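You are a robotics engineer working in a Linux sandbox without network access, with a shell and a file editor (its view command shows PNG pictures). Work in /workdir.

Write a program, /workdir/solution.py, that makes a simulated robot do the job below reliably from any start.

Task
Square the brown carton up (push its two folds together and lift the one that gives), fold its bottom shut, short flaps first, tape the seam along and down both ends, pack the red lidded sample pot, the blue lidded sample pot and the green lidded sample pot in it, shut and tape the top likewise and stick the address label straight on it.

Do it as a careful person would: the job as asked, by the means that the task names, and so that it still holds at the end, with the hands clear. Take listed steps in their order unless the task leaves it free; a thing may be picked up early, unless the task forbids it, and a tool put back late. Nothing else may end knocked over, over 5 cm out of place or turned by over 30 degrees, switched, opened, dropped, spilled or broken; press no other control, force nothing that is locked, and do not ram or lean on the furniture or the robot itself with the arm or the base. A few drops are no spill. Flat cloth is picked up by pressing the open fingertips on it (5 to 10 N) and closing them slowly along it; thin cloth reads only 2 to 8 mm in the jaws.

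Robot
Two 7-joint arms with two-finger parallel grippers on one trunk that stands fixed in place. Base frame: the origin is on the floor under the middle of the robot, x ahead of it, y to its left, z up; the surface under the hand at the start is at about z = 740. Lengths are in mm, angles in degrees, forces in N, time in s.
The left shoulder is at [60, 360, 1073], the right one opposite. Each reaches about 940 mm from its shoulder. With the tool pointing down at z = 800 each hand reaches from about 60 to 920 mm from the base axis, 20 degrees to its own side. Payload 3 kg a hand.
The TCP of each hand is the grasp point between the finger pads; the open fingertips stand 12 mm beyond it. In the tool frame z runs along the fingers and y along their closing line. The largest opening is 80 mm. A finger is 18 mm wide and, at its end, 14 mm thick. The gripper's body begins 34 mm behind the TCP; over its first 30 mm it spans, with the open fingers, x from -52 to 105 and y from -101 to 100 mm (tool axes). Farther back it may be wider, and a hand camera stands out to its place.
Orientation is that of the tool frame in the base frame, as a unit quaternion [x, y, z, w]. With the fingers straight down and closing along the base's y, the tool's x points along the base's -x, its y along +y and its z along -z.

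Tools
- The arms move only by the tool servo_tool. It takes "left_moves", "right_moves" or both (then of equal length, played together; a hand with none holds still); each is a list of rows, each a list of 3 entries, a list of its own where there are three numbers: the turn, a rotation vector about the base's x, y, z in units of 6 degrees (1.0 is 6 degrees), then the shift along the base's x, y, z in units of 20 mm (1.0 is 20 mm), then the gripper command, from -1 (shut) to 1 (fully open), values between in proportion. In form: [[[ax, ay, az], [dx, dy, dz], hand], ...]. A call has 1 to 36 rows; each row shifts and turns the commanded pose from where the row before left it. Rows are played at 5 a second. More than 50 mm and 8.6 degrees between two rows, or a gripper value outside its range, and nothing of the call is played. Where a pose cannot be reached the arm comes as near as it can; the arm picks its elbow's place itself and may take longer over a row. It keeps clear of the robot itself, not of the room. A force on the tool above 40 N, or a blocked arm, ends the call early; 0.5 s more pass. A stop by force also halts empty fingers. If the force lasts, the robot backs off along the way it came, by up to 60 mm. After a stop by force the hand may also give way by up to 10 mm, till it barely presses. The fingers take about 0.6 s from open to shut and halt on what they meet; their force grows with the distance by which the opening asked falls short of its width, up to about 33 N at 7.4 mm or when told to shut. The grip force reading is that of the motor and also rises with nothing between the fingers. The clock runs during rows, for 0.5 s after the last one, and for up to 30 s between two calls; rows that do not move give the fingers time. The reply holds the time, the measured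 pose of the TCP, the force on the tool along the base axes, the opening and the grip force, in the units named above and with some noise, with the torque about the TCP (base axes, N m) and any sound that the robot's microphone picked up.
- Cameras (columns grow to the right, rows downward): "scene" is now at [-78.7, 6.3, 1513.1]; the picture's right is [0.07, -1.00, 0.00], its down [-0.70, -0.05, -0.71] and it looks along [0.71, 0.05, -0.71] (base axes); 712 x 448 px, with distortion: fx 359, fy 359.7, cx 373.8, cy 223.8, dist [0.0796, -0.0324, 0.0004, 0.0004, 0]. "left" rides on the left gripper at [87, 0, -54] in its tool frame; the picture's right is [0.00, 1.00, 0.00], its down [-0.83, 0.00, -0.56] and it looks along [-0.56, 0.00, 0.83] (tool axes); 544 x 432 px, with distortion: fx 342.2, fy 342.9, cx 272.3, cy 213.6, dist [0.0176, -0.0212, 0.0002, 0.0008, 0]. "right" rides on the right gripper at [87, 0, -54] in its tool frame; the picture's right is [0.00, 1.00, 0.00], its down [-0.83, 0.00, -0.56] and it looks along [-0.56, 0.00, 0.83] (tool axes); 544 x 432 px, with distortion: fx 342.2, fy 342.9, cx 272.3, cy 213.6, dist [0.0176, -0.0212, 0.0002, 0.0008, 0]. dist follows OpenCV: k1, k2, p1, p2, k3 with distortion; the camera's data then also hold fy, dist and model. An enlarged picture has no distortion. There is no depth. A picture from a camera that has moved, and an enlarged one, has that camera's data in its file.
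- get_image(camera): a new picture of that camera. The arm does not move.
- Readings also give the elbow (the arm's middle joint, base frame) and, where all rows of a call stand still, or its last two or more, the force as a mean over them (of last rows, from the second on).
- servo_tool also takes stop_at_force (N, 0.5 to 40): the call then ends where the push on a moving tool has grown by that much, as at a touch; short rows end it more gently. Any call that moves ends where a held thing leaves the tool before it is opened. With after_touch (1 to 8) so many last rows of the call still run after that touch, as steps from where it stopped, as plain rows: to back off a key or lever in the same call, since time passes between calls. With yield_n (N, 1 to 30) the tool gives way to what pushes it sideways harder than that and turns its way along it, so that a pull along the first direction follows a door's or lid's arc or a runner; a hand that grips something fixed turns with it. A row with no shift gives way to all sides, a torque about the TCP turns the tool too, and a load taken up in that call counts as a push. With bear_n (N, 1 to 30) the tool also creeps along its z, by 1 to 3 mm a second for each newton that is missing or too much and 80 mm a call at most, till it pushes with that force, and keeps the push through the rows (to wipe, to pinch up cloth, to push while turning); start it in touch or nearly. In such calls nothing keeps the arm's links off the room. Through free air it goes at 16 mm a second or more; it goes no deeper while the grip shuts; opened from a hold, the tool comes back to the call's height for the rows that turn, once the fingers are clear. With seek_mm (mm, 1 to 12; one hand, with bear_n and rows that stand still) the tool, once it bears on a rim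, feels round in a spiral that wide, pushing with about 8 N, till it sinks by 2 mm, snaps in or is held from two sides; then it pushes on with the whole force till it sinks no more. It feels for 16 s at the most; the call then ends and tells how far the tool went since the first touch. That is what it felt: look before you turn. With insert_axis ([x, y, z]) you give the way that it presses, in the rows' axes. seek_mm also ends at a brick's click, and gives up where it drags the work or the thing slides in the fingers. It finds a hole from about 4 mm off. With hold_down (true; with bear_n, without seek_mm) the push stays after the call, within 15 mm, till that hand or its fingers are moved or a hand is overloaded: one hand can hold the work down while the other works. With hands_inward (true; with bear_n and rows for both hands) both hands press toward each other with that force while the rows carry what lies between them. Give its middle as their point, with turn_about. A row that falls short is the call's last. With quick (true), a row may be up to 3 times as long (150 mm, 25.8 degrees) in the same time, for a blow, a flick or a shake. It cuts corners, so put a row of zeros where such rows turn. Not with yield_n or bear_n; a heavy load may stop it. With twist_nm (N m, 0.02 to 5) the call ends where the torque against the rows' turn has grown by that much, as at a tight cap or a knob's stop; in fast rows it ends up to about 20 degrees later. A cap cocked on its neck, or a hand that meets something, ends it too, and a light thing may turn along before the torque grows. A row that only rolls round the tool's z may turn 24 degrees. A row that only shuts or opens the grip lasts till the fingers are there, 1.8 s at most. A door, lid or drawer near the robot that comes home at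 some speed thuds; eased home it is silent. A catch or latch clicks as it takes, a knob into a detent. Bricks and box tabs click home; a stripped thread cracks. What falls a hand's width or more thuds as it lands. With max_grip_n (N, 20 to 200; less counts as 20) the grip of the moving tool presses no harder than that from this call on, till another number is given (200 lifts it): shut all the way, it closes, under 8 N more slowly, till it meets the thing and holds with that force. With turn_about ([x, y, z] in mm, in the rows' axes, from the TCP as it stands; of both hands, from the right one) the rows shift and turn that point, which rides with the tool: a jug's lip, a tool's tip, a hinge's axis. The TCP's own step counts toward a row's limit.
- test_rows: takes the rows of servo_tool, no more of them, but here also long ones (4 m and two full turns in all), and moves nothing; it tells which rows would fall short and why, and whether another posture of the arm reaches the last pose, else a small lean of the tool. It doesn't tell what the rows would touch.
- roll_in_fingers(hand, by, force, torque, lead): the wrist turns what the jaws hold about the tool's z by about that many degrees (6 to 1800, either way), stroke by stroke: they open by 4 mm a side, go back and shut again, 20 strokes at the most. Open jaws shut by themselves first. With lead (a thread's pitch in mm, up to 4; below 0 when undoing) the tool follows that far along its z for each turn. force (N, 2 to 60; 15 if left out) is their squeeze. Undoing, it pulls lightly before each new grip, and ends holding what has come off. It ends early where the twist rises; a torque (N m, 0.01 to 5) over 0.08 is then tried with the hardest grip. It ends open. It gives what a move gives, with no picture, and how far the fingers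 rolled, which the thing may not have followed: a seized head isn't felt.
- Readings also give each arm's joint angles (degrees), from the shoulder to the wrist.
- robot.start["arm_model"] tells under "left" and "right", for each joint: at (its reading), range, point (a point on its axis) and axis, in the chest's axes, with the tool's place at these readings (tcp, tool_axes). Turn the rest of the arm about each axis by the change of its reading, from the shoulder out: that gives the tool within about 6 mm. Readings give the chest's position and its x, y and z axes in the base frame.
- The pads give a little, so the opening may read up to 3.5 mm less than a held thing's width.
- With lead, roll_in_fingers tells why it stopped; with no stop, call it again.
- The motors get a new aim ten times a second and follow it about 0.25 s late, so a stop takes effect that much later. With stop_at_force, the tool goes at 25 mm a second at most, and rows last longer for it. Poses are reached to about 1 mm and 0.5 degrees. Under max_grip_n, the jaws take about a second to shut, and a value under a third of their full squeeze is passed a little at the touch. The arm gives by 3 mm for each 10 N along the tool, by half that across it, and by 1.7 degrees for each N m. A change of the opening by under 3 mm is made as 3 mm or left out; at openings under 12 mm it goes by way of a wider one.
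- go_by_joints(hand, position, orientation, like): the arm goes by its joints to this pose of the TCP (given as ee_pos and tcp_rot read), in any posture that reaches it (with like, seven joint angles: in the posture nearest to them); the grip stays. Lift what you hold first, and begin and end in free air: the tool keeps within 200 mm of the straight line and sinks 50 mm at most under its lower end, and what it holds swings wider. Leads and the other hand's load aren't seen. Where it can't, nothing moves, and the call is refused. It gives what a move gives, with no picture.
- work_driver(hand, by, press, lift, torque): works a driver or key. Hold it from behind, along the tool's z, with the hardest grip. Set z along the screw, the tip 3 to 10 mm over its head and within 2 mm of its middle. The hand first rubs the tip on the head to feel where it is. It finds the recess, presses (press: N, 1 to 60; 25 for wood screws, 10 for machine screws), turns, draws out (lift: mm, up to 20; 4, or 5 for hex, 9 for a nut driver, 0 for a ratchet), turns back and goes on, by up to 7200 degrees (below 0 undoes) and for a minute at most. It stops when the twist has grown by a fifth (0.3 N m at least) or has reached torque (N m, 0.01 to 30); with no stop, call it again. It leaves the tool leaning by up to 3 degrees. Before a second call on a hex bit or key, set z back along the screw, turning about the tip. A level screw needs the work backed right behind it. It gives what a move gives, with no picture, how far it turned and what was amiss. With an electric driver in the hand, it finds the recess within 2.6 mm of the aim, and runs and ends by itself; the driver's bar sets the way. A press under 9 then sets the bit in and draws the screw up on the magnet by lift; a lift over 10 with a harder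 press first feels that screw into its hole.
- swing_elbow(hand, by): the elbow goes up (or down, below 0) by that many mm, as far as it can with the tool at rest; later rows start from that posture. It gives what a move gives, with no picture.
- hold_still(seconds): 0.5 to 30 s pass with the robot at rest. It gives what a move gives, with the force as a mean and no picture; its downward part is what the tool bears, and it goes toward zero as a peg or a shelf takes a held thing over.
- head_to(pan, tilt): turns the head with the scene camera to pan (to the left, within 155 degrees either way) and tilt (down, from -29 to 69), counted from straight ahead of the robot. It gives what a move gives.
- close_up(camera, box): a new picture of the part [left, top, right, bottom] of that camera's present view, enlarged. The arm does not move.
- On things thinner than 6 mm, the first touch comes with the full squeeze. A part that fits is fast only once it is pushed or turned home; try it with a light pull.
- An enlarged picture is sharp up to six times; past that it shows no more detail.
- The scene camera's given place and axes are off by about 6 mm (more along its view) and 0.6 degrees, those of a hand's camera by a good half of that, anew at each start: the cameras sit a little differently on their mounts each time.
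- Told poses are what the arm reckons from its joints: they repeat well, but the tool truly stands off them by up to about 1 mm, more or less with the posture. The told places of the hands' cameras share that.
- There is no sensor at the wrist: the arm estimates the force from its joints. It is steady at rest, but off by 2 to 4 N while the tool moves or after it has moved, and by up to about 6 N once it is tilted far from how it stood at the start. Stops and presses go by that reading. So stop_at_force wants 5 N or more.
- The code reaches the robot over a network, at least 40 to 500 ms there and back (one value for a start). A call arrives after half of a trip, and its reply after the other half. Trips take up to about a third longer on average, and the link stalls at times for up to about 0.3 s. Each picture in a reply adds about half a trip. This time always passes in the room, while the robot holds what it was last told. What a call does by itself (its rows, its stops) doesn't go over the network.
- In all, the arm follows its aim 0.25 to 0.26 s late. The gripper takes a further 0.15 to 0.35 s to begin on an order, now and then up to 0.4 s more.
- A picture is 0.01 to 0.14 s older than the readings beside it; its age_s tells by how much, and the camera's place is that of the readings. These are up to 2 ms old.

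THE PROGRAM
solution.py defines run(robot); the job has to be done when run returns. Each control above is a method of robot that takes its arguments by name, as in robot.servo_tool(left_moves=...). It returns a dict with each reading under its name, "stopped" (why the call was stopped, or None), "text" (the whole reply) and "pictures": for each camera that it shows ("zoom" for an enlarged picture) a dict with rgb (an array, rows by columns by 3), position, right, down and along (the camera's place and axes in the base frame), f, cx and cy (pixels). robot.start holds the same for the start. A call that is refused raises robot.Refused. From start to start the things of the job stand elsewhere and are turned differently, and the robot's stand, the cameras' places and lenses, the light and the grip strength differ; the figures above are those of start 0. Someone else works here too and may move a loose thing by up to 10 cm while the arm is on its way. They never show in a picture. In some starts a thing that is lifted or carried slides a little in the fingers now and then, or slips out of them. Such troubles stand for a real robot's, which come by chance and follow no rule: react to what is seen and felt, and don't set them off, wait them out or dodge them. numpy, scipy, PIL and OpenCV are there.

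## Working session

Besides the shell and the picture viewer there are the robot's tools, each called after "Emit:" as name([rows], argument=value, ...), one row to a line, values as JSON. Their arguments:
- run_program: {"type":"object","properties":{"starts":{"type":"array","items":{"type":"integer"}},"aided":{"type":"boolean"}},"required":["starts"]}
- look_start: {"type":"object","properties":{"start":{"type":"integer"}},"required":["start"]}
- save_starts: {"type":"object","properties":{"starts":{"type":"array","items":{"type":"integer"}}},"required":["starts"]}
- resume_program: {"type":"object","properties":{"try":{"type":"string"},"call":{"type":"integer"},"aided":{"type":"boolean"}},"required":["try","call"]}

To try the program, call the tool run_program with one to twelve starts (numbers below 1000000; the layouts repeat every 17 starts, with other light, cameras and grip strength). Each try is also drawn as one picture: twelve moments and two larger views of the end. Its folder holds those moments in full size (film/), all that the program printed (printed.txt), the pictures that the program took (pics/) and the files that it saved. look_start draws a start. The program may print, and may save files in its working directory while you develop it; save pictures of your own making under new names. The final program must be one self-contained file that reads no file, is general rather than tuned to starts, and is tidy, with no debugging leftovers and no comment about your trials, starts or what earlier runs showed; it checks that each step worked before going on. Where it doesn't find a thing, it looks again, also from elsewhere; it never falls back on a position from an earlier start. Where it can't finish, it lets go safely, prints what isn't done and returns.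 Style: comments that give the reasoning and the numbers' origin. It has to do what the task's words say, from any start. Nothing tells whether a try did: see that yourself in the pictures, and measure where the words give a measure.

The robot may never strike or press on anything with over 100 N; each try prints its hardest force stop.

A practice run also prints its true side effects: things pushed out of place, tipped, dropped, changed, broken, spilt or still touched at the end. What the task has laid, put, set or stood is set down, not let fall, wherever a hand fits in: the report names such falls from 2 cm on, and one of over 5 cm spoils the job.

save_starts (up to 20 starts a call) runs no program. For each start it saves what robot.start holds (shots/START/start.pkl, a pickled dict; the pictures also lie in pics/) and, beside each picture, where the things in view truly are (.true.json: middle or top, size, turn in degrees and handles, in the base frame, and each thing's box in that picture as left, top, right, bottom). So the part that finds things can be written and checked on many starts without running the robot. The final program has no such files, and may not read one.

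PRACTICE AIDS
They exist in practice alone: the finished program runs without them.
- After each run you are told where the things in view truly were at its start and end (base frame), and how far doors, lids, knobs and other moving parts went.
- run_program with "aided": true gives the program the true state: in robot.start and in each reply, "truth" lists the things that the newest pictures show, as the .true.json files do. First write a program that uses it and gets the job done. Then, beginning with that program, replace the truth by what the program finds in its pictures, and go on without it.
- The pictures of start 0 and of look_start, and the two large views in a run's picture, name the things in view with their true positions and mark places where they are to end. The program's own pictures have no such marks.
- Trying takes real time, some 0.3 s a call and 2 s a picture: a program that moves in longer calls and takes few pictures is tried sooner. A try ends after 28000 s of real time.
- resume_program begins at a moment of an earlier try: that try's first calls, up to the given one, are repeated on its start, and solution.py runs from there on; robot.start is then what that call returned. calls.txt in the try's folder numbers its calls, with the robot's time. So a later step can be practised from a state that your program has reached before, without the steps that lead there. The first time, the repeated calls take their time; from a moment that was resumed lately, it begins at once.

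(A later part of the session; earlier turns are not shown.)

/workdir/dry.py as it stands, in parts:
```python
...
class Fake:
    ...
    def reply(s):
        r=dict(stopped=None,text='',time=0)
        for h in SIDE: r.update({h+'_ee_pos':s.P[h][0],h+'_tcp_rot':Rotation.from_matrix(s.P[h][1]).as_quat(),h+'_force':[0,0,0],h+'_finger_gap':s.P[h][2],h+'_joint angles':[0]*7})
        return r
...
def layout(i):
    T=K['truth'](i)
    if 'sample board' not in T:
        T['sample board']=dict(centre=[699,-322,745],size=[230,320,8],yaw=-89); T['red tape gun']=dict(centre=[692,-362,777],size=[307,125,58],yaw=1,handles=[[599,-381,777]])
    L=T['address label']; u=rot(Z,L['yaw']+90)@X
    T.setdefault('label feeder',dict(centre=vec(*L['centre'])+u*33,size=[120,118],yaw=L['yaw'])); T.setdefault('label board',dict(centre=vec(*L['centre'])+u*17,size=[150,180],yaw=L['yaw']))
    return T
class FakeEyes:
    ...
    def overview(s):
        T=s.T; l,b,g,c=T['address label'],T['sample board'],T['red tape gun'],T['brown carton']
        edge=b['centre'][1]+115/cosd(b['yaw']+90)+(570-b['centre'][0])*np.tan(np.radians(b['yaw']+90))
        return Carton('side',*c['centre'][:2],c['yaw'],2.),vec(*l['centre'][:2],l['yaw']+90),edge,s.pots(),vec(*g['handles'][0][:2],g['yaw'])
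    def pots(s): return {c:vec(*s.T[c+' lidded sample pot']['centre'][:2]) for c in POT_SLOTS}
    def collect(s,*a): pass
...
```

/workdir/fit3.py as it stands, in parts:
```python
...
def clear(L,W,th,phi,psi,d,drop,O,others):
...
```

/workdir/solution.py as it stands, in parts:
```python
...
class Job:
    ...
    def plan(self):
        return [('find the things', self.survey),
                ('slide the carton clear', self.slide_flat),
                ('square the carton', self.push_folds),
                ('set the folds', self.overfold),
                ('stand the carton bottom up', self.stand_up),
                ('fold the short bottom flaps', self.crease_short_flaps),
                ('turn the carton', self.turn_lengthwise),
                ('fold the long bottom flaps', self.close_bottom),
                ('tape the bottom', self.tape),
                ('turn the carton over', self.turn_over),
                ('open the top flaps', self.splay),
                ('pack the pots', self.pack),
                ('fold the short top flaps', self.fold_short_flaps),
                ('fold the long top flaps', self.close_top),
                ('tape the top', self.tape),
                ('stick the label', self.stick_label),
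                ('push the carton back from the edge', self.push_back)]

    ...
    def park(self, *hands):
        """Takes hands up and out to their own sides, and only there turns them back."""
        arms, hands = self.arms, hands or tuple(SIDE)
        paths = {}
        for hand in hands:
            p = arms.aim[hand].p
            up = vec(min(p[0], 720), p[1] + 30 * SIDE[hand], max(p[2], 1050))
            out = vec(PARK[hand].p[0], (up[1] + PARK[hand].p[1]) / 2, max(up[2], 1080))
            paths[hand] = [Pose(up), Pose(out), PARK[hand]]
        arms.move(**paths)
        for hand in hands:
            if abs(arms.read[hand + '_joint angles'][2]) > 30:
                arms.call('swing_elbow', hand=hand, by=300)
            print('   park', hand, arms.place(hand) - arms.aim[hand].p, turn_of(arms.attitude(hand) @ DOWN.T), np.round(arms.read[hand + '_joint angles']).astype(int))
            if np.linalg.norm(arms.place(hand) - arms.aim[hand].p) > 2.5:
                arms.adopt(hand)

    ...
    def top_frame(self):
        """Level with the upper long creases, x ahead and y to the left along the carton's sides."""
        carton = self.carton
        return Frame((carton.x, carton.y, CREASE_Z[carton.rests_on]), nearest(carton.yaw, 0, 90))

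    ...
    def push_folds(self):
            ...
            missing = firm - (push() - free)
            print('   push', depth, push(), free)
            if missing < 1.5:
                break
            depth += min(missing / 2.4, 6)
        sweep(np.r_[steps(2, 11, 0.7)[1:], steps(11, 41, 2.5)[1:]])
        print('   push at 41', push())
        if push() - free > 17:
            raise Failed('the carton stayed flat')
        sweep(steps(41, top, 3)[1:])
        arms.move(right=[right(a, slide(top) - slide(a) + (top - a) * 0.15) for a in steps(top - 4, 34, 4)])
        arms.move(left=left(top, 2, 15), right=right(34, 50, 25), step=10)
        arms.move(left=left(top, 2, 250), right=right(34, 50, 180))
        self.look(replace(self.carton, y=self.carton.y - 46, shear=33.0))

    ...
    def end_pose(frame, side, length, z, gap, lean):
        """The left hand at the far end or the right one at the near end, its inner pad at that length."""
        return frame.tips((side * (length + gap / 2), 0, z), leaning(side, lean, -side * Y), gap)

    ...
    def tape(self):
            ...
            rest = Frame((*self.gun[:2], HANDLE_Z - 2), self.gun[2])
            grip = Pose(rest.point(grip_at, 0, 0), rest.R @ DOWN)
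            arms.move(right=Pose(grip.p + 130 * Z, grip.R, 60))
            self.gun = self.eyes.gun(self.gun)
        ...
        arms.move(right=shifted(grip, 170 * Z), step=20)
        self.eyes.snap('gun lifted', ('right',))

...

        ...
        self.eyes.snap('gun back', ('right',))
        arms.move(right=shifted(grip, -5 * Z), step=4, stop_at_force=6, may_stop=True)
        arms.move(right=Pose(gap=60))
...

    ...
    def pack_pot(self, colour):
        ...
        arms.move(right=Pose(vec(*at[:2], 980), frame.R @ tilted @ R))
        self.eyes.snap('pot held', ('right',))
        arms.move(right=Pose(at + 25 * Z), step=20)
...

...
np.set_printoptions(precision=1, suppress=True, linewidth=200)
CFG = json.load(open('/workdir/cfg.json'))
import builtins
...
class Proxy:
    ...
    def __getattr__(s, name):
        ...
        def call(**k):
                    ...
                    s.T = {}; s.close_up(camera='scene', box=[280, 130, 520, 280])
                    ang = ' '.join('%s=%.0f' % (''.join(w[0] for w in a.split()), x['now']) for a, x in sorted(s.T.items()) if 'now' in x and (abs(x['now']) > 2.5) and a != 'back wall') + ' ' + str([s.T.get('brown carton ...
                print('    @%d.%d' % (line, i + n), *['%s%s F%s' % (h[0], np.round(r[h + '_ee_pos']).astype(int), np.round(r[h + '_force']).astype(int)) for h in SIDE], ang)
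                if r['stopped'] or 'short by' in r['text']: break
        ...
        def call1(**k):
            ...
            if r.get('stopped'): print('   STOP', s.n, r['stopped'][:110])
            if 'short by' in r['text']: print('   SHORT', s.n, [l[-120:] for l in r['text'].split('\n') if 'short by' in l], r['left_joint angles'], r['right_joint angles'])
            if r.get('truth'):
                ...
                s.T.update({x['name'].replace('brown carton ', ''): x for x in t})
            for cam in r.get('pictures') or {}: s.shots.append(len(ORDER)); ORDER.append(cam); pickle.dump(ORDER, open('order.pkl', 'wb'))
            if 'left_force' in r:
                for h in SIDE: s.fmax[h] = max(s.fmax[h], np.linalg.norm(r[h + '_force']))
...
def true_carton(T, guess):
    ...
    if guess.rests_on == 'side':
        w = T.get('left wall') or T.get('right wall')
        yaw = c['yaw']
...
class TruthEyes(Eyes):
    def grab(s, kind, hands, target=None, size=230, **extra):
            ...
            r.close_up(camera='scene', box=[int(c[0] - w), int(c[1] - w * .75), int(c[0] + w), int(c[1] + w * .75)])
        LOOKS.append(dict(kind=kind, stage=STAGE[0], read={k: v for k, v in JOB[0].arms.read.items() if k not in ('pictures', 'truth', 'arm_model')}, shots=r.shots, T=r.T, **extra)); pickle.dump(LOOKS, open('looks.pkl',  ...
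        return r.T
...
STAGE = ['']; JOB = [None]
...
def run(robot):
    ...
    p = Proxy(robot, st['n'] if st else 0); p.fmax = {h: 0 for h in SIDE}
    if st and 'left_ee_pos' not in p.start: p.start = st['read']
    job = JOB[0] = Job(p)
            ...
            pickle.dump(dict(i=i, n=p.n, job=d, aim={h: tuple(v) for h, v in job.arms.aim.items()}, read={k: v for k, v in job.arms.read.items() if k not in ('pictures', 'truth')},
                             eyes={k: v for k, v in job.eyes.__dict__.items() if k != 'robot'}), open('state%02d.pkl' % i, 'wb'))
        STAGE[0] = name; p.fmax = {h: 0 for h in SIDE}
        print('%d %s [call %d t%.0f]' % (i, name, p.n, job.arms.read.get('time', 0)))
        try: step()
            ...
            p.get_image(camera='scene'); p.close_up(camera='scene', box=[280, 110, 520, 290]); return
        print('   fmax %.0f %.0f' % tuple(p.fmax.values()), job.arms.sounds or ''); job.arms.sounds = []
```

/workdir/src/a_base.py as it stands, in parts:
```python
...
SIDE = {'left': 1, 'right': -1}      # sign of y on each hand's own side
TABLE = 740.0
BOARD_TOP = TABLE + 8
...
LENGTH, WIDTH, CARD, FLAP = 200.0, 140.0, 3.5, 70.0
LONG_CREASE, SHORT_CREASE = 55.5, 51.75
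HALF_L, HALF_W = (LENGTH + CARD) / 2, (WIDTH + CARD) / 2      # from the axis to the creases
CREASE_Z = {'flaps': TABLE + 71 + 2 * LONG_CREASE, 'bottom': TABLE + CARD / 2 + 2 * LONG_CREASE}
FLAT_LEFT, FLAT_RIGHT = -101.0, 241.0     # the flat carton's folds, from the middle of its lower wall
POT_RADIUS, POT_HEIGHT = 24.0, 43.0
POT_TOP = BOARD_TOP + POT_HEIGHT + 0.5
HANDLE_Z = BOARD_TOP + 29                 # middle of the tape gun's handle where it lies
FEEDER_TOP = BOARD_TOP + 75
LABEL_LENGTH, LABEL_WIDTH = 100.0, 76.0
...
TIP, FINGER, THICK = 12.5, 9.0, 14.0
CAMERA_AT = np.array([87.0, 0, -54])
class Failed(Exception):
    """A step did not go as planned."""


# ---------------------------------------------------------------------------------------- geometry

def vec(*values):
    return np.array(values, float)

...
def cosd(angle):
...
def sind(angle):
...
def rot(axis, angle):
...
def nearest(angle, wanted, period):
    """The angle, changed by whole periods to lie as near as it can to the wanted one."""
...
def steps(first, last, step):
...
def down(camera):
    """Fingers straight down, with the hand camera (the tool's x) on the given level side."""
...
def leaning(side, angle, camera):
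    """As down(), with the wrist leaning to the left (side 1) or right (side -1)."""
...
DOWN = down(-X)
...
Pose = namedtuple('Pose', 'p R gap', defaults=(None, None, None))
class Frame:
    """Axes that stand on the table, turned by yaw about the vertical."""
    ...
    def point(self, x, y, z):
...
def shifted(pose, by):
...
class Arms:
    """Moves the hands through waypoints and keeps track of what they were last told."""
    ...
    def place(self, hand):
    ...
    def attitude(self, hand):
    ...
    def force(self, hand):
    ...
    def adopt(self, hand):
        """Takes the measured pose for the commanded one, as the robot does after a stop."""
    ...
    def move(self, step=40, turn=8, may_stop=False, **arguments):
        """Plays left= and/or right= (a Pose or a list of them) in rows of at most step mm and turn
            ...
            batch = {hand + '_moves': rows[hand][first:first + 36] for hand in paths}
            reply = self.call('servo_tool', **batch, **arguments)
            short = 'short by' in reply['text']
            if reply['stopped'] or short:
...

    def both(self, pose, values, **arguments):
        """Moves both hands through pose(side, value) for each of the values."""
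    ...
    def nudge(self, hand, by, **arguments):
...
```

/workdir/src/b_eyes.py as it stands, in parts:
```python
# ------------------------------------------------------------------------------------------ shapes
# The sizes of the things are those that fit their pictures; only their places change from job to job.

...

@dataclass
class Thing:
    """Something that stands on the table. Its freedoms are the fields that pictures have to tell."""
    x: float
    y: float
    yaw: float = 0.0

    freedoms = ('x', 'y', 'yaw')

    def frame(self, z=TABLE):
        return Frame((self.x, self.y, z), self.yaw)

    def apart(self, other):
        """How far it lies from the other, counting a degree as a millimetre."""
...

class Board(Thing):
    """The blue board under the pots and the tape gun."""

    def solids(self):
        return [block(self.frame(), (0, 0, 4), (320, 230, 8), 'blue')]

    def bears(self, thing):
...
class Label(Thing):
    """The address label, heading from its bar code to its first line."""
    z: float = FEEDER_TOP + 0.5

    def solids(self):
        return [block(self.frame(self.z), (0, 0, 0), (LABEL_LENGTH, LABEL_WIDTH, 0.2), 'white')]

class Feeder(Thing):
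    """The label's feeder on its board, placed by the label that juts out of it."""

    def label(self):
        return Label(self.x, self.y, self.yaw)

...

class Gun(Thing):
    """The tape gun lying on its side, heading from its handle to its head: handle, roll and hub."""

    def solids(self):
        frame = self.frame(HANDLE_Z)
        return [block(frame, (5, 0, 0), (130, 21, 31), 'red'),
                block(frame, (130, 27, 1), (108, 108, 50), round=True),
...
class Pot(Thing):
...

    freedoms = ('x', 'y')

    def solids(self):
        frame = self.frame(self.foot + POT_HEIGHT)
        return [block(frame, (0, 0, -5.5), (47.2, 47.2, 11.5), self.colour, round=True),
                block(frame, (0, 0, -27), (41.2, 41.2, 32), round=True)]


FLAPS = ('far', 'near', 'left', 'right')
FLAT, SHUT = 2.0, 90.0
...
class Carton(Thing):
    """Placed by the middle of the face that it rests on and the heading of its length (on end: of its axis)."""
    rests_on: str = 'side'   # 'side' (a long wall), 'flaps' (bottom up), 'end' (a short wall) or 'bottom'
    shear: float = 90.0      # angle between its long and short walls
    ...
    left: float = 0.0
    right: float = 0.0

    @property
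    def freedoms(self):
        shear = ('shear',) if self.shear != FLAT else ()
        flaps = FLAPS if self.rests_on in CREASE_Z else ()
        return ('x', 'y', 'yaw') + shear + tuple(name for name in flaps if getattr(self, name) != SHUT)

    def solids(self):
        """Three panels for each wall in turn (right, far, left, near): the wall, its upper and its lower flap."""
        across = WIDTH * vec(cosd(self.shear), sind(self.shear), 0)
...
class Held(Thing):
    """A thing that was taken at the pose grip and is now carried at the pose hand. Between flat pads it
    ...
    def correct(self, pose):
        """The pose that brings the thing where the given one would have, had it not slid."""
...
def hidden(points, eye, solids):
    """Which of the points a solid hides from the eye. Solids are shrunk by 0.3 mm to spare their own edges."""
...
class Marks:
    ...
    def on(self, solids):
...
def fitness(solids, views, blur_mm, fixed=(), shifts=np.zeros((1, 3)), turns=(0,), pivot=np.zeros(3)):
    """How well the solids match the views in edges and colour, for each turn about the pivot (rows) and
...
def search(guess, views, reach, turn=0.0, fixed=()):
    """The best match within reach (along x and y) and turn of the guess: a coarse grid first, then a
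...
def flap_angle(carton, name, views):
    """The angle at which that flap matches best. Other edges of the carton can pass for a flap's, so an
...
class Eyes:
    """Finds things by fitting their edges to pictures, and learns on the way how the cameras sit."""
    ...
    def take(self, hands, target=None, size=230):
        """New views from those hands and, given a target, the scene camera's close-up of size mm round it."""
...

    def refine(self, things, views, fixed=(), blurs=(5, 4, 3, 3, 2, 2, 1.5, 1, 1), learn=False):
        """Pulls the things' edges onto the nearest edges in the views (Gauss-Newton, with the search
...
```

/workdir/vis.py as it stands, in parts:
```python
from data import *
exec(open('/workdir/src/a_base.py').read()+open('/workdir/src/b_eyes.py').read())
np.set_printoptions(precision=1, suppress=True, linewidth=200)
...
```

```bash
cd /workdir; cp -r src src_v1; python3 - <<'E'
s=open('src/b_eyes.py').read()
s=s.replace('''    """Something that stands on the table. Its freedoms are the fields that pictures have to tell."""
    x: float
    y: float
    yaw: float = 0.0

    freedoms = ('x', 'y', 'yaw')
''','''    """Something that stands on the table. Its freedoms are the fields that pictures have to tell, and it
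    counts as seen if it reaches the least fitness in one of them (see fitness(): about 1 at best)."""
    x: float
    y: float
    yaw: float = 0.0

    freedoms = ('x', 'y', 'yaw')
    least = 0.7
''')
s=s.replace('''class Gun(Thing):
    """The tape gun lying on its side, heading from its handle to its head: handle, roll and hub."""

    def solids(self):
        frame = self.frame(HANDLE_Z)
''','''@dataclass
class Gun(Thing):
    """The tape gun lying on its side, heading from its handle to its head: handle, roll and hub."""
    foot: float = BOARD_TOP

    name = 'tape gun'
    least = 0.57        # from near by, part of it is outside the picture

    def solids(self):
        frame = self.frame(self.foot + HANDLE_HEIGHT)
''')
s=s.replace('''    freedoms = ('x', 'y')

''','''    freedoms = ('x', 'y')
    least = 0.82        # more than its edges alone can reach, so the colour has to be right too

    @property
    def name(self):
        return self.colour + ' pot'

''')
s=s.replace('''    right: float = 0.0

''','''    right: float = 0.0

    least = 0.5         # many of its edges are brown on brown

    def middle(self):
        if self.rests_on == 'side':
            return self.frame().point(WIDTH * cosd(self.shear) / 2, 0, WIDTH * sind(self.shear) / 2)
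        return self.frame(CREASE_Z.get(self.rests_on, TABLE + 160) - 20).origin

''')
s=s.replace('''    """The label's feeder on its board, placed by the label that juts out of it."""
''','''    """The label's feeder on its board, placed by the label that juts out of it."""

    name = 'label feeder'
''')
s=s.replace('''    """The blue board under the pots and the tape gun."""
''','''    """The blue board under the pots and the tape gun."""

    name = 'board'
''')
s=s.replace("    least = 0.5  ","    name = 'carton'\n    least = 0.5  ")
s=s.replace("    z: float = FEEDER_TOP + 0.5\n","    z: float = FEEDER_TOP\n\n    name = 'label'\n")
s=s.replace('''    def refine(self, things''','''    def find(self, guesses, views, reach=36, turn=12, fixed=()):
        """The guess that matches best, fitted to the views, or None if even that one is not there."""
        thing, _ = max((search(guess, views, reach, turn, fixed) for guess in guesses), key=lambda found: found[1])
        (thing,), (share,) = self.refine([thing], views, fixed)
        best = max(fitness(thing.solids(), [view], 3, fixed)[0, 0] for view in views)
        return thing if share > 0.25 and best > thing.least else None

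    def still_there(self, thing, views, fixed=()):
        """Whether the thing is where it was, from views that may show only a part of it."""
        (seen,), (share,) = self.refine([thing], views, fixed)
        return share > 0.3 and seen.apart(thing) < 8

    def refine(self, things''')
open('src/b_eyes.py','w').write(s)
s=open('src/a_base.py').read()
s=s.replace("""POT_TOP = BOARD_TOP + POT_HEIGHT + 0.5
HANDLE_Z = BOARD_TOP + 29                 # middle of the tape gun's handle where it lies
""","""HANDLE_HEIGHT = 29.0                      # of the middle of the tape gun's handle where it lies
""")
s=s.replace('''    """A step did not go as planned."""
''','''    """A step did not go as planned."""


def require(condition, trouble):
    if not condition:
        raise Failed(trouble)
''')
open('src/a_base.py','w').write(s)
E
cat > src/c_job.py <<'E'

# --------------------------------------------------------------------------------------------- job

PARK = {'left': Pose(vec(560, 380, 1080), DOWN, 80.0), 'right': Pose(vec(560, -330, 1080), DOWN, 80.0)}

# Where the work is done, ahead of the robot: near enough for the gun to reach round the far end, and so
# near the table's edge that the hands stay clear of the leaflet behind and can get low at the near end.
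SQUARING_X, STATION_X, FINAL_X = 575.0, 605.0, 660.0

# Places (x, y) in the carton, then heading and tilt of the pot as it is set down and the lean of the
# fingers on it: chosen so that the wide gripper clears the walls, the open flaps and the earlier pots.
POT_SLOTS = {'red': (42, -38, -17.5, -22, 20), 'blue': (51, 17, 33, -20.5, 16), 'green': (-48, 0, -28, 17, 19)}
CARTON_FLOOR = TABLE + 7.5

# The gun is held near its centre of mass, 58 mm ahead of the middle of its handle.
GUN_GRIP = 58.0
ROLLER = vec(234.8 - GUN_GRIP, -33.1, 2.5)        # from there, in the gun's axes

ALL_SHUT = dict.fromkeys(FLAPS, SHUT)


def view_pose(target, heading, tilt, distance):
    """The pose whose camera looks at the target along a heading, tilt degrees off the vertical. The part
    of the picture that the fingers leave free is centred 27 degrees off the tool's axis."""
    R = rot(Z, heading) @ rot(Y, 27 - tilt) @ DOWN
    return Pose(target - R @ (CAMERA_AT + distance * vec(-sind(27), 0, cosd(27))), R, 80.0)


class Job:
    """Every step starts from what was last seen and ends with a check, so a failed one can be done again."""

    def __init__(self, robot):
        self.arms = Arms(robot)
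        self.eyes = Eyes(self.arms)
        self.carton = self.expected = self.board = self.feeder = None
        self.loose = {}             # the gun and the pots that are not packed yet, by name
        self.station = None         # where the squared carton is worked on
        self.release = None         # how to put down what the hands carry just now

    def plan(self):
        return [('find the things', self.survey),
                ('square the carton', self.square),
                ('stand the carton bottom up', self.stand_up),
                ('fold the short bottom flaps', self.fold_bottom_ends),
                ('turn the seam toward the robot', self.turn_lengthwise),
                ('shut and tape the bottom', self.seal),
                ('turn the carton over', self.turn_over),
                ('open the top flaps', self.splay),
                ('pack the pots', self.pack),
                ('fold the short top flaps', self.fold_top_ends),
                ('shut and tape the top', self.seal),
                ('stick the label on', self.stick_label),
                ('push the carton back from the edge', self.push_back)]

    def attempt(self, step, tries=3):
        for left in reversed(range(tries)):
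            try:
                return step()
            except (Failed, self.arms.robot.Refused) as trouble:
                self.let_go()
                require(left, trouble)
                print(f'Trying again: {trouble}.')
                if self.station:
                    self.look(self.expected)

    def let_go(self):
        """Puts down what is carried and takes both hands clear."""
        release, self.release = self.release, None
        if release:
            release()
        self.park()

    # ---- getting about and looking

    def park(self, *hands):
        """Takes hands up and out to their own sides, and only there turns them back."""
        arms, hands = self.arms, hands or tuple(SIDE)
        paths = {}
        for hand in hands:
            p = arms.aim[hand].p
            up = vec(min(p[0], 720), p[1] + 30 * SIDE[hand], max(p[2], 1050))
            out = vec(PARK[hand].p[0], (up[1] + PARK[hand].p[1]) / 2, max(up[2], 1080))
            paths[hand] = [Pose(up), Pose(out), PARK[hand]]
        arms.move(**paths)
        for hand in hands:
            # The elbow creeps sideways during long moves; raised again, it leaves the wrist its range.
            if abs(arms.read[hand + '_joint angles'][2]) > 30:
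                arms.call('swing_elbow', hand=hand, by=300)
            if np.linalg.norm(arms.place(hand) - arms.aim[hand].p) > 2.5:
                arms.adopt(hand)

    def look(self, expected, hands=tuple(SIDE), flaps=()):
        """Finds the carton, either as expected or still as it was, and the named flaps at any angle."""
        eyes, target, views = self.eyes, expected.middle(), []
        self.expected = expected
        for heading, tilt in ((55, 40), (105, 38), (25, 35)):
            self.arms.move(**{hand: view_pose(target, -heading * SIDE[hand], tilt, 410) for hand in hands})
            views += eyes.take(hands, None if views else target)
            if len(views) < 3:      # one hand has to look from two sides to tell a shift from a shear
                continue
            guesses = [expected, self.carton]
            carton = eyes.find(guesses, views) or eyes.find(guesses, views, 144, 48)
            if carton:
                if carton.rests_on in CREASE_Z:
                    carton = replace(carton, **{name: flap_angle(carton, name, views) for name in flaps})
                (self.carton,), _ = eyes.refine([carton], views, learn=len(hands) == 2)
                return self.carton
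        raise Failed('the carton is not to be seen')

    def others(self, thing):
        return [solid for other in (self.carton, *self.loose.values()) if other.name != thing.name
                for solid in other.solids()]

    def seek(self, thing, hand):
        """Finds a thing that is not where it was: it may have been moved by 100 mm, or have dropped."""
        target = thing.frame(BOARD_TOP + 30).origin
        self.park(hand)
        for heading, tilt in ((0, 15), (60, 25), (-40, 25)):
            self.arms.move(**{hand: view_pose(target, -heading * SIDE[hand], tilt, 400)})
            seen = self.eyes.find([thing], self.eyes.take([hand], target, 300), 168, 48, self.others(thing))
            if seen:
                return seen if isinstance(seen, Feeder) else replace(seen, foot=BOARD_TOP if self.board.bears(seen) else TABLE)
        raise Failed(f'the {thing.name} is not to be seen')

    def approach(self, hand, thing, poses):
        """Takes the hand along poses(thing) and looks from each, since someone may move the thing while
        the arm is on its way. It is measured from all but the last, which is too near to show it whole."""
        for _ in range(4):
            *far, _ = poses(thing)
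            for stage in range(len(far)):
                self.arms.move(**{hand: poses(thing)[stage]})
                seen = self.eyes.find([thing], self.eyes.take([hand]), fixed=self.others(thing))
                if not seen:
                    break
                thing = seen
            else:
                self.arms.move(**{hand: poses(thing)[-1]}, step=25)
                if self.eyes.still_there(thing, self.eyes.take([hand]), self.others(thing)):
                    return thing
            thing = self.seek(thing, hand)
        raise Failed(f'the {thing.name} does not stay in its place')

    def pick(self, name, grip_of, width, lift):
        """Lifts the gun or a pot with the right hand, again if it slips out. Returns the grip's pose."""
        arms = self.arms
        for _ in range(4):
            thing = self.loose[name] = self.approach(
                'right', self.loose[name], lambda thing: [shifted(grip_of(thing), up * Z) for up in (130, 38)])
            grip = grip_of(thing)
            if not arms.move(right=grip, step=5, stop_at_force=15, may_stop=True):
                arms.move(right=Pose(gap=0))
                if abs(arms.gap('right') - width) < 3:
                    arms.move(right=Pose(grip.p + lift * Z), step=20, may_stop=True)
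                    if abs(arms.gap('right') - width) < 3:
                        return grip
            print(f'Trying again: the {name} is not in the hand.')
            arms.move(right=Pose(gap=grip.gap))
            arms.move(right=Pose(grip.p + lift * Z))
        raise Failed(f'the {name} cannot be picked up')

    def put_back(self, grip, lift):
        """Sets what the right hand carries down where it was taken, by touch."""
        arms, held = self.arms, grip._replace(gap=None)
        self.release = None
        arms.move(right=[shifted(held, lift * Z), shifted(held, 30 * Z)])
        arms.move(right=shifted(held, -5 * Z), step=4, stop_at_force=6, may_stop=True)
        arms.move(right=Pose(gap=grip.gap))
        arms.move(right=shifted(grip, 150 * Z), step=20)

    def top_frame(self):
        """Level with the upper long creases, x ahead and y to the left along the carton's sides."""
        carton = self.carton
        return Frame((carton.x, carton.y, CREASE_Z[carton.rests_on]), nearest(carton.yaw, 0, 90))

    def survey(self):
        """Finds everything on the table. Fitting the large things to views from many sides also tells how
        the cameras sit on their mounts, which the small things and all later looks depend on."""
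        arms, eyes = self.arms, self.eyes
        table, reach = vec(700, 0, TABLE + 20), (204, 564)

        def everywhere(guess, views):
            seen = eyes.find([guess], views, reach, 54)
            require(seen, f'the {guess.name} is not to be seen')
            return seen

        arms.call('head_to', pan=0, tilt=45)
        self.park()
        if self.carton:     # a second try: from elsewhere
            arms.move(**{hand: view_pose(table + side * 280 * Y, -30 * side, 25, 420) for hand, side in SIDE.items()})
        self.carton = Carton(*table[:2], -90, 'side', FLAT)
        overview = eyes.take(SIDE, table, 480)
        large = [search(guess, overview, reach, 54)[0] for guess in (self.carton, Board(*table[:2]), Feeder(*table[:2]))]
        large, _ = eyes.refine(large, overview, blurs=(8, 8, 6, 6, 4, 4, 3, 3))
        middle, views = large[0].middle(), list(overview)
        middle[:2] = np.clip(middle[:2], (550, -150), (780, 200))
        for heading, tilt, distance, aside in ((0, 27, 330, 150), (50, 40, 420, 0), (95, 35, 380, 0)):
            arms.move(**{hand: view_pose(middle + side * aside * Y, -heading * side, tilt, distance)
                         for hand, side in SIDE.items()})
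            views += eyes.take(SIDE)
        views += eyes.take((), middle)
        blurs = (8, 6, 5, 4, 3, 3, 2, 2, 1.5, 1.5, 1, 1, 1)
        large, shares = eyes.refine(large, views, blurs=blurs)
        for thing, share in zip(large, shares):
            require(share > 0.25, f'the {thing.name} is not to be seen')
        (self.carton, self.board, self.feeder), _ = eyes.refine(large, views, blurs=blurs, learn=True)
        for guess in (Gun(*table[:2]), *(Pot(*table[:2], colour=colour) for colour in POT_SLOTS)):
            self.loose[guess.name] = everywhere(guess, overview)
        # The station leaves the open flaps room beside the board. If that puts it far to the left, the
        # carton is turned toward the right shoulder, so that the gun still reaches its far end.
        y = self.board_edge() + 190
        self.station = Thing(STATION_X, y, -np.clip((y + 30) / 10, 0, 12))
        self.expected = self.carton

    def board_edge(self):
        """The y of the board's left edge, beside the place of work."""
        board = self.board
        return board.y + 115 / cosd(board.yaw) + (SQUARING_X - board.x) * np.tan(np.radians(board.yaw))

    # ---- squaring

    def square(self):
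        if self.carton.shear < 20:
            self.slide_flat()
            self.push_folds()
            require(self.carton.shear > 20, 'the carton stayed flat')
        if self.carton.shear < 70:
            self.overfold()
            require(self.carton.shear > 70, 'the carton sprang back')

    def slide_flat(self):
        """Drags the flat carton straight, with just a finger's room between its right fold and the board."""
        arms, start = self.arms, self.carton
        goal = replace(start, x=SQUARING_X, y=self.board_edge() + 29 + FLAT_RIGHT, yaw=-90.0, shear=FLAT)

        def press(side, part, height):
            # The two layers are 7 and 8 mm thick under the hands, so a height of 4 presses with about 8 N.
            x, y, yaw = (getattr(start, name) * (1 - part) + getattr(goal, name) * part for name in ('x', 'y', 'yaw'))
            along = -60 if side > 0 else 200
            return Frame((x, y, TABLE), yaw).tips((along, 0, height + (side < 0)), down(side * X), 0)

        arms.both(press, [(0, 200), (0, 25)])
        arms.both(press, [(0, 4)], step=5)
        require(self.eyes.still_there(start, self.eyes.take(SIDE, start.middle())), 'the carton was moved')
        arms.both(press, [(1, 4)], step=8, turn=2)
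        arms.both(press, [(1, 40), (1, 250)])
        require(self.look(goal).apart(goal) < 15, 'the carton did not slide to its place')

    def push_folds(self):
        """Pushes the two folds together and lifts the right one, which gives, along its arc. The left fold
        lies on the table; it follows to the right, which keeps the rising wall's hands off the feeder."""
        arms, frame = self.arms, self.carton.frame()
        near, gap, top, firm = -28, 16, 84, 33.0

        def slide(angle):
            return np.interp(angle, [20, 55, top], [0, 36, 50])

        def squeeze(angle):
            # Only friction lifts the fold: it needs a hard push at first and less as the walls gain leverage.
            return np.interp(angle, [2, 6, 11, 20, 32, 47], [depth, depth, 12, 8.5, 5.5, 2])

        def left(angle, off=0.0, up=0.0):
            lean = np.interp(angle, [45, top], [0, 28])
            z = 0.5 + 2 * FINGER * sind(lean)
            x = FLAT_LEFT + squeeze(angle) + slide(angle) - CARD * sind(angle)
            x += z / np.tan(np.radians(max(angle, 40))) * (angle > 30)
            return frame.tips((x - off, near, z + up), rot(Y, -lean) @ down(-X), gap, x=-FINGER)

        def right(angle, off=0.0, up=0.0):
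            x = FLAT_RIGHT - squeeze(angle) + slide(angle) + WIDTH * (cosd(angle) - 1) + CARD * sind(angle)
            z = 1.2 + WIDTH * (sind(angle) - sind(FLAT))
            return frame.tips((x + off, near, z + up), down(-X), gap, x=FINGER)

        def push():
            return (arms.force('right') - arms.force('left')) @ frame.R[:, 0] / 2

        def sweep(angles):
            arms.move(left=[left(a) for a in angles], right=[right(a) for a in angles])

        depth = -6.0
        arms.move(left=[left(FLAT, 0, 250), left(FLAT, 0, 20)], right=[right(FLAT, 0, 250), right(FLAT, 0, 20)])
        arms.move(left=left(FLAT), right=right(FLAT), step=5)
        free, depth = push(), 10.0
        for _ in range(3):
            arms.move(left=left(FLAT), right=right(FLAT), step=3)
            missing = firm - (push() - free)
            if missing < 1.5:
                break
            depth += min(missing / 2.4, 6)      # the arms give by about 2.4 N a millimetre
        sweep(np.r_[steps(FLAT, 11, 0.7)[1:], steps(11, 41, 2.5)[1:]])
        self.expected = replace(self.carton, y=self.carton.y - 46, shear=34.0)
        require(push() - free < 17, 'the carton stayed flat')
        sweep(steps(41, top, 3)[1:])
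        # The stiff folds spring back to about a third of the way; the right hand lets them down gently.
        arms.move(right=[right(a, slide(top) - slide(a) + (top - a) * 0.15) for a in steps(top - 4, 34, 4)])
        arms.move(left=left(top, 2, 15), right=right(34, 50, 25), step=10)
        arms.move(left=left(top, 2, 250), right=right(34, 50, 180))
        self.look(self.expected)

    def overfold(self):
        """Folds the carton well past square, so that it springs back to square. The right hand holds its
        raised corner between both fingers and presses it down, so the carton shears instead of tipping."""
        arms, frame, rest = self.arms, self.carton.frame(), self.carton.shear
        firm_at, top = 85, 136
        travel = max(0, self.carton.y - self.board_edge() - 154)      # to the right, for room to fold over

        def slide(angle):
            return np.interp(angle, [rest, max(66, rest + 5)], [0, travel]) - LENGTH / 2

        def backstop(angle, off=0.0, up=0.0):
            lean = np.interp(angle, [40, 72], [0, 35])
            z = np.interp(angle, [40, 72], [4, 16]) + 2 * FINGER * sind(lean)
            x = slide(angle) + (z - CARD) / np.tan(np.radians(angle)) - CARD / sind(angle) + 1.5
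            x -= off + 1.2 * max(0, angle - 87)
            return frame.tips((x, -28, z + up), rot(Y, -lean) @ down(-X), 16, x=-FINGER)

        def corner(angle, press, off=0.0):
            # One fingertip lies on the upper wall and the other 25 mm down the side wall.
            tilt = np.degrees(np.arcsin((CARD + 25 * sind(angle) + CARD * cosd(angle)) / 80))
            x = LENGTH + WIDTH * cosd(angle) + CARD * sind(angle)
            z = CARD + WIDTH * sind(angle) - CARD * cosd(angle)
            x -= min(25 * cosd(angle), 25 * sind(angle) * np.tan(np.radians(tilt))) + 4
            z -= 25 * sind(angle) + press
            return frame.tips((x + slide(angle) + off, 0, z), rot(Y, tilt) @ down(-Y), 80, y=-40)

        def press(angle):
            return np.interp(angle, [94, 108, 125], [depth, 0.7 * depth, 3])

        arms.move(left=backstop(rest, 12, 250), right=corner(rest, -150, 12))
        arms.move(left=backstop(rest, 12, 40), right=corner(rest, -40, 12))
        arms.move(left=backstop(rest, 12), right=corner(rest, -3, 12), step=12)
        self.expected = replace(self.carton, y=self.carton.y - travel + 6, shear=80.0)
        free, depth = arms.force('right')[2], 5.0
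        angles = steps(rest, firm_at, 3)
        arms.move(left=[backstop(a) for a in angles],
                  right=[corner(a, np.interp(a, [60, firm_at], [-4, 0])) for a in angles])
        for _ in range(3):      # 22 N on top gives the table enough grip once the left hand has to leave
            arms.move(right=corner(firm_at, depth), step=1.5)
            missing = 22 - (arms.force('right')[2] - free)
            if missing < 2.5:
                break
            depth += min(missing / 2.6, 5)
        angles = steps(firm_at, 100, 1.5)
        arms.move(left=[backstop(a) for a in angles], right=[corner(a, press(a)) for a in angles])
        arms.move(left=[backstop(100, 25, 10), backstop(100, 50, 260)], step=20)
        arms.move(right=[corner(a, press(a)) for a in steps(100, top, 2)])
        arms.move(right=[corner(a, 0) for a in steps(top, 90, 3.5)])
        arms.move(right=corner(90, -30, 15), step=8)
        arms.move(right=corner(90, -130, 80))
        self.look(self.expected)

    # ---- turning the carton about

    def tumble(self, start, goal, half, offset, pitch, lift, sag=0.0):
        """Clamps the carton between both hands and sets it down a quarter turn forward. Start and goal are
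        (x, y, z, yaw) of its middle; the fingertips press half mm from there, at offset (x, z)."""
        arms = self.arms

        def clamp(side, part, out, up=0.0, across=0.0):
            x, y, _, yaw = vec(*start) * (1 - part) + vec(*goal) * part
            z = np.interp(part, [0, .15, .4, .7, 1], [start[2], start[2] + 50, lift, lift, goal[2] + 25])
            pitched = rot(Y, np.interp(part, [.08, .92], [0, 90]))
            at = pitched @ vec(offset[0], 0, offset[1]) + vec(0, side * (half + out) + across, up)
            R = pitched @ rot(Y, pitch) @ leaning(side, 50, -side * Y)
            return Frame((x, y, z), yaw).tips(at, R, 50, x=FINGER)

        def set_down():
            drop = max(arms.aim['left'].p[2] - TABLE - 60, 0)
            arms.move(**{hand: shifted(arms.aim[hand], -drop * Z) for hand in SIDE}, stop_at_force=8, may_stop=True)
            arms.move(**{hand: shifted(arms.aim[hand], side * 25 * Y) for hand, side in SIDE.items()}, step=8)

        arms.both(clamp, [(0, 70, 170, sag), (0, 35, 60, sag)])
        arms.both(clamp, [(0, 15, 0, sag)], step=20)
        arms.both(clamp, [(0, -4)], step=4)         # about 8 N a side
        self.release = set_down
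        arms.both(clamp, [(part, -4) for part in steps(0, 1, 1 / 24)[1:]])
        arms.both(clamp, [(1, -4, -25), (1, 10, -25)], step=5)
        self.release = None
        arms.both(clamp, [(1, 20, 40), (1, 70, 160)])

    def stand_up(self):
        carton, station = self.carton, self.station
        if carton.rests_on == 'side':
            self.expected = Carton(station.x, station.y, 90.0, 'flaps')
            # What is left of the shear has moved the upper walls aside; the clamp pushes them back.
            self.tumble((carton.x, carton.y, TABLE + WIDTH / 2 + CARD, carton.yaw + 90),
                        (station.x, station.y, TABLE + FLAP + LONG_CREASE, 0),
                        LENGTH / 2 + CARD, (0, 20), -45, 905, sag=-90 / np.tan(np.radians(carton.shear)))
            require(self.look(self.expected).rests_on == 'flaps', 'the carton did not stand up')

    def turn_lengthwise(self):
        """Turns the carton on the table by a standing long flap."""
        arms, station = self.arms, self.station
        start = vec(self.carton.x, self.carton.y, nearest(self.carton.yaw - 90, 45, 180))
        goal = vec(station.x, station.y, station.yaw + 90)

        def hold(part, gap, up=0.0):
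            x, y, yaw = start * (1 - part) + goal * part
            return Frame((x, y, CREASE_Z['flaps']), yaw).tips((-HALF_W, 0, 45 + up), down(Y), gap)

        self.expected = replace(self.carton, x=station.x, y=station.y, yaw=station.yaw,
                                shear=self.carton.shear, far=SHUT, near=SHUT, left=0.0, right=0.0)
        self.park('left')
        arms.move(right=[hold(0, 40, 110), hold(0, 40, 40)])
        arms.move(right=hold(0, 40), step=15)
        self.release = lambda: arms.move(right=Pose(gap=40))
        arms.move(right=Pose(gap=0))
        arms.move(right=[hold(part, 0) for part in steps(0, 1, 0.05)])
        self.release = None
        arms.move(right=Pose(gap=40))
        arms.move(right=hold(1, 40, 90), step=20)
        require(self.look(self.expected).apart(station) < 20, 'the carton did not turn')

    def turn_over(self):
        station, half = self.station, WIDTH / 2 + CARD
        end_z = TABLE + LENGTH / 2 + CARD
        if self.carton.rests_on == 'flaps':
            carton = self.carton
            self.expected = Carton(station.x + 45, station.y, 0.0, 'end', **ALL_SHUT)
            self.tumble((carton.x, carton.y, CREASE_Z['flaps'] - LONG_CREASE, carton.yaw),
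                        (station.x + 45, station.y, end_z, 0), half, (0, 0), -45, 925)
            self.look(self.expected)
        if self.carton.rests_on == 'end':
            carton = self.carton
            self.expected = Carton(station.x, station.y, station.yaw, 'bottom')
            self.tumble((carton.x, carton.y, end_z, carton.yaw),
                        (station.x, station.y, CREASE_Z['bottom'] - LONG_CREASE, station.yaw), half, (-30, 35), -55, 925)
            self.look(self.expected)
        require(self.carton.rests_on == 'bottom', 'the carton did not turn over')

    # ---- flaps

    def fold_bottom_ends(self):
        """Folds both short flaps in and on into the empty carton, so far that they spring back to level.
        The carton stands crosswise: each hand pushes with its inner finger."""
        arms, frame = self.arms, self.top_frame()
        crease = SHORT_CREASE - LONG_CREASE

        def pose(side, inward, z):
            return frame.tips((-8, side * (HALF_L - inward), crease + z), DOWN, 80)

        arms.both(pose, [(-110, 140), (-75, 45)])
        arms.both(pose, [(41 * sind(a) - 55, 41 * cosd(a) + 1) for a in steps(0, 88, 8)])
        arms.both(pose, [(-14, -22), (-24, -41), (-38, -42)], step=5)
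        arms.both(pose, [(-24, -41), (-14, -22), (-16, 10), (-25, 95)], step=12)
        arms.both(pose, [(-70, 150)])
        carton = self.look(replace(self.carton, far=SHUT, near=SHUT), flaps=('far', 'near'))
        require(min(carton.far, carton.near) > 70, 'a short flap stayed up')
        self.carton = replace(carton, far=SHUT, near=SHUT)

    @staticmethod
    def end_pose(frame, side, length, z, gap, lean):
        """The left hand at the far end or the right one at the near end, its inner pad at that length."""
        return frame.tips((side * (length + gap / 2), 0, z), leaning(side, lean, -side * Y), gap)

    def splay(self):
        """Bends all four top flaps far outward, so that they stay out of the gripper's way. Opposite flaps
        are pushed together, which keeps the light carton in its place."""
        arms, frame = self.arms, self.top_frame()
        crease = SHORT_CREASE - LONG_CREASE

        def long(side, angle, off=0.0, up=0.0):
            y = HALF_W + 52 * sind(angle) - CARD / 2 * cosd(angle)
            z = 52 * cosd(angle) + CARD / 2 * sind(angle)
            corner = np.interp(angle, [125, 155], [-FINGER, FINGER])
            return frame.tips((0, side * (y + off), z + up), leaning(side, 50, -side * Y), 50, x=corner)

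        def short(side, length, z):
            return self.end_pose(frame, side, length, z + FINGER * sind(20), 44, 20)

        self.expected = replace(self.carton, far=-54.0, near=-54.0, left=-64.0, right=-64.0)
        arms.both(long, [(0, 60, 110), (0, 20, 70), (0, -18, 30)])
        arms.both(long, [(0, -20, 0)], step=10)
        arms.both(long, steps(0, 126, 6))
        arms.both(long, list(steps(120, 40, 10)) + [(30, 30, 50)])
        arms.both(short, [(93, 150), (93, 85)])
        arms.both(short, [(93, 36)], step=12)
        arms.both(short, [(HALF_L + 38 * sind(a) - CARD / 2 * cosd(a), crease + 38 * cosd(a) + CARD / 2 * sind(a))
                          for a in steps(0, 90, 9)])
        arms.both(short, [(139, -16)], step=5)
        arms.both(short, [(139, 0), (130, 35), (115, 130)], step=15)
        self.park()
        carton = self.look(self.expected, flaps=FLAPS)
        require(max(getattr(carton, name) for name in FLAPS) < -40, 'a top flap stayed up')

    def fold_top_ends(self):
        """Brings the short flaps up by their rims and folds them in, as deep as the pots allow."""
        arms, frame = self.arms, self.top_frame()
        crease, start = SHORT_CREASE - LONG_CREASE, min(self.carton.far, self.carton.near, 0)

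        def pose(side, length, z, lean=12):
            # The jaws open as the flap folds, which keeps the two grippers' bodies apart.
            gap = np.clip(2 * (102 - length), 0, 80)
            return self.end_pose(frame, side, length + THICK, z + FINGER * sind(lean), gap, lean)

        def rim(side, angle, off=0.0, up=0.0):
            return pose(side, HALF_L - FLAP * sind(angle) + 3 + off, crease + FLAP * cosd(angle) - 15 + up,
                        np.interp(angle, [-50, 0], [28, 15]))

        self.expected = replace(self.carton, far=69.0, near=69.0)
        arms.move(**{hand: shifted(rim(side, start, -20, 130), side * 130 * Y) for hand, side in SIDE.items()})
        arms.both(rim, [(start, -10, 90), (start, 8, 35)])
        arms.both(rim, [(start, 8)], step=15)
        arms.both(rim, steps(start, 0, 5))
        arms.both(pose, [(HALF_L - 40 * sind(a), crease + np.interp(a, [0, 45], [54, 40]) * cosd(a) + 1)
                         for a in steps(0, 88, 6)])
        arms.both(pose, [(62, crease - 27)], step=5)
        arms.both(pose, [(62, 10), (62, 110)], step=12)
        self.park()
        carton = self.look(self.expected, flaps=('far', 'near'))
        require(min(carton.far, carton.near) > 50, 'a short flap stayed up')

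    def long_flap(self, side, angle, along, off=0.0, up=0.0):
        """The pose that holds a long flap at an angle. A flap that leans out is pushed by its rim. From
        upright on, the fingertips roll on one spot of its face, since sliding would drag the carton."""
        lean = np.interp(angle, [-25, 20, 70], [0, 40, 50])
        on_rim = np.interp(angle, [-20, 0], [1, 0])
        corner = np.interp(angle + lean, [85, 95], [-FINGER, FINGER])
        reach = np.interp(angle, [-20, 0, 20], [FLAP, 56, 51 - corner])
        y = HALF_W - reach * sind(angle) + CARD / 2 * cosd(angle)
        z = reach * cosd(angle) + CARD / 2 * sind(angle) - 15 * on_rim
        return self.top_frame().tips((along, side * (y + off), z + up), leaning(side, lean, side * Y), 36, x=corner)

    def shut_together(self):
        """Folds both long flaps at once near the far end, where a short flap lies under the fingers."""
        arms, start = self.arms, min(self.carton.left, self.carton.right)

        def pose(side, angle, off=0.0, up=0.0):
            return self.long_flap(side, angle, 62, off, up)

        arms.both(pose, [(start, 70, 130), (start, 30, 30)])
        arms.both(pose, [(start, 15 * cosd(start), 15 * sind(start))], step=15)
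        arms.both(pose, steps(start, SHUT, 5))
        arms.move(right=pose(-1, SHUT, 0, -5), left=pose(1, SHUT), step=5)
        return 62

    def shut_in_turn(self):
        """The short top flaps spring half open: the right hand keeps both down till the left flap covers them."""
        arms, frame, left = self.arms, self.top_frame(), self.carton.left

        def keep(z, y=-48):
            return frame.tips((0, y, z + SHORT_CREASE - LONG_CREASE + CARD / 2), leaning(-1, 12, -Y), 80, x=FINGER)

        def flap(side, angle, off=0.0, up=0.0):
            return self.long_flap(side, angle, -30 if side > 0 else 62, off, up)

        arms.move(left=flap(1, left, 50, 190), right=keep(200, -130))
        arms.move(left=flap(1, left, 10, 40), right=keep(60))
        arms.move(left=flap(1, left, 10), right=keep(-4), step=6)
        arms.move(left=[flap(1, a) for a in steps(left, SHUT, 5)] + [flap(1, SHUT, 0, -6)])
        arms.move(right=[keep(30, -58), keep(120, -110)], step=20)
        carton = self.look(replace(self.carton, far=SHUT, near=SHUT, left=SHUT), ['right'], ['right'])
        arms.move(right=[flap(-1, carton.right, 30, 150), flap(-1, carton.right, 10, 50)])
        arms.move(right=flap(-1, carton.right, 10), step=15)
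        arms.move(right=[flap(-1, a) for a in steps(carton.right, SHUT, 5)] + [flap(-1, SHUT, 0, -5)])
        return -30

    def hold_seam(self, along):
        """The left hand leaves its flap and takes over both at the near end, which frees the right hand."""
        arms = self.arms

        def pose(y, z, gap):
            return self.top_frame().tips((-70, y, z + CARD / 2), rot(Y, -30) @ DOWN, gap, x=FINGER)

        arms.move(left=[self.long_flap(1, a, along) for a in (70, 50, 30)] + [self.long_flap(1, 20, along, 40, 70)])
        self.look(replace(self.carton, **{**ALL_SHUT, 'left': 40.0}), ['left'], ['left'])
        arms.move(left=[shifted(pose(150, 190, 80), 30 * X), pose(35, 110, 80)])
        arms.move(left=pose(35, 58, 80), step=20)
        arms.move(left=[pose(5, 38, 80), pose(0, 22, 60), pose(0, 5, 50), pose(0, -8, 50)], step=6)
        arms.move(right=self.long_flap(-1, SHUT, 62, 40, 60), step=15)
        arms.nudge('right', vec(-30, -80, 80))
        carton = self.look(replace(self.carton, **ALL_SHUT), ['right'], ['left', 'right'])
        require(min(carton.left, carton.right) > 70, 'a long flap stayed open')

    def hold_side(self):
        """The left hand moves out of the gun's way, onto the left flap beside the tape."""
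        arms, frame, start = self.arms, self.top_frame(), self.arms.aim['left']

        def pose(off, z):
            return frame.tips((0, 52 + off, z + CARD / 2), leaning(1, 45, Y), 80, x=FINGER)

        arms.move(left=shifted(start, 40 * Z), step=10)
        arms.move(left=[shifted(start, vec(0, 160, 80)), pose(70, 50), pose(0, 12)])
        arms.move(left=pose(0, -8), step=6)

    # ---- tape

    def seal(self):
        self.hold_seam(self.shut_in_turn() if self.carton.right < -20 else self.shut_together())
        self.tape()
        carton = self.look(replace(self.carton, **ALL_SHUT), flaps=('left', 'right'))
        require(min(carton.left, carton.right) > 70, 'the tape does not hold the flaps')
        self.carton = replace(carton, **ALL_SHUT)

    def tape(self):
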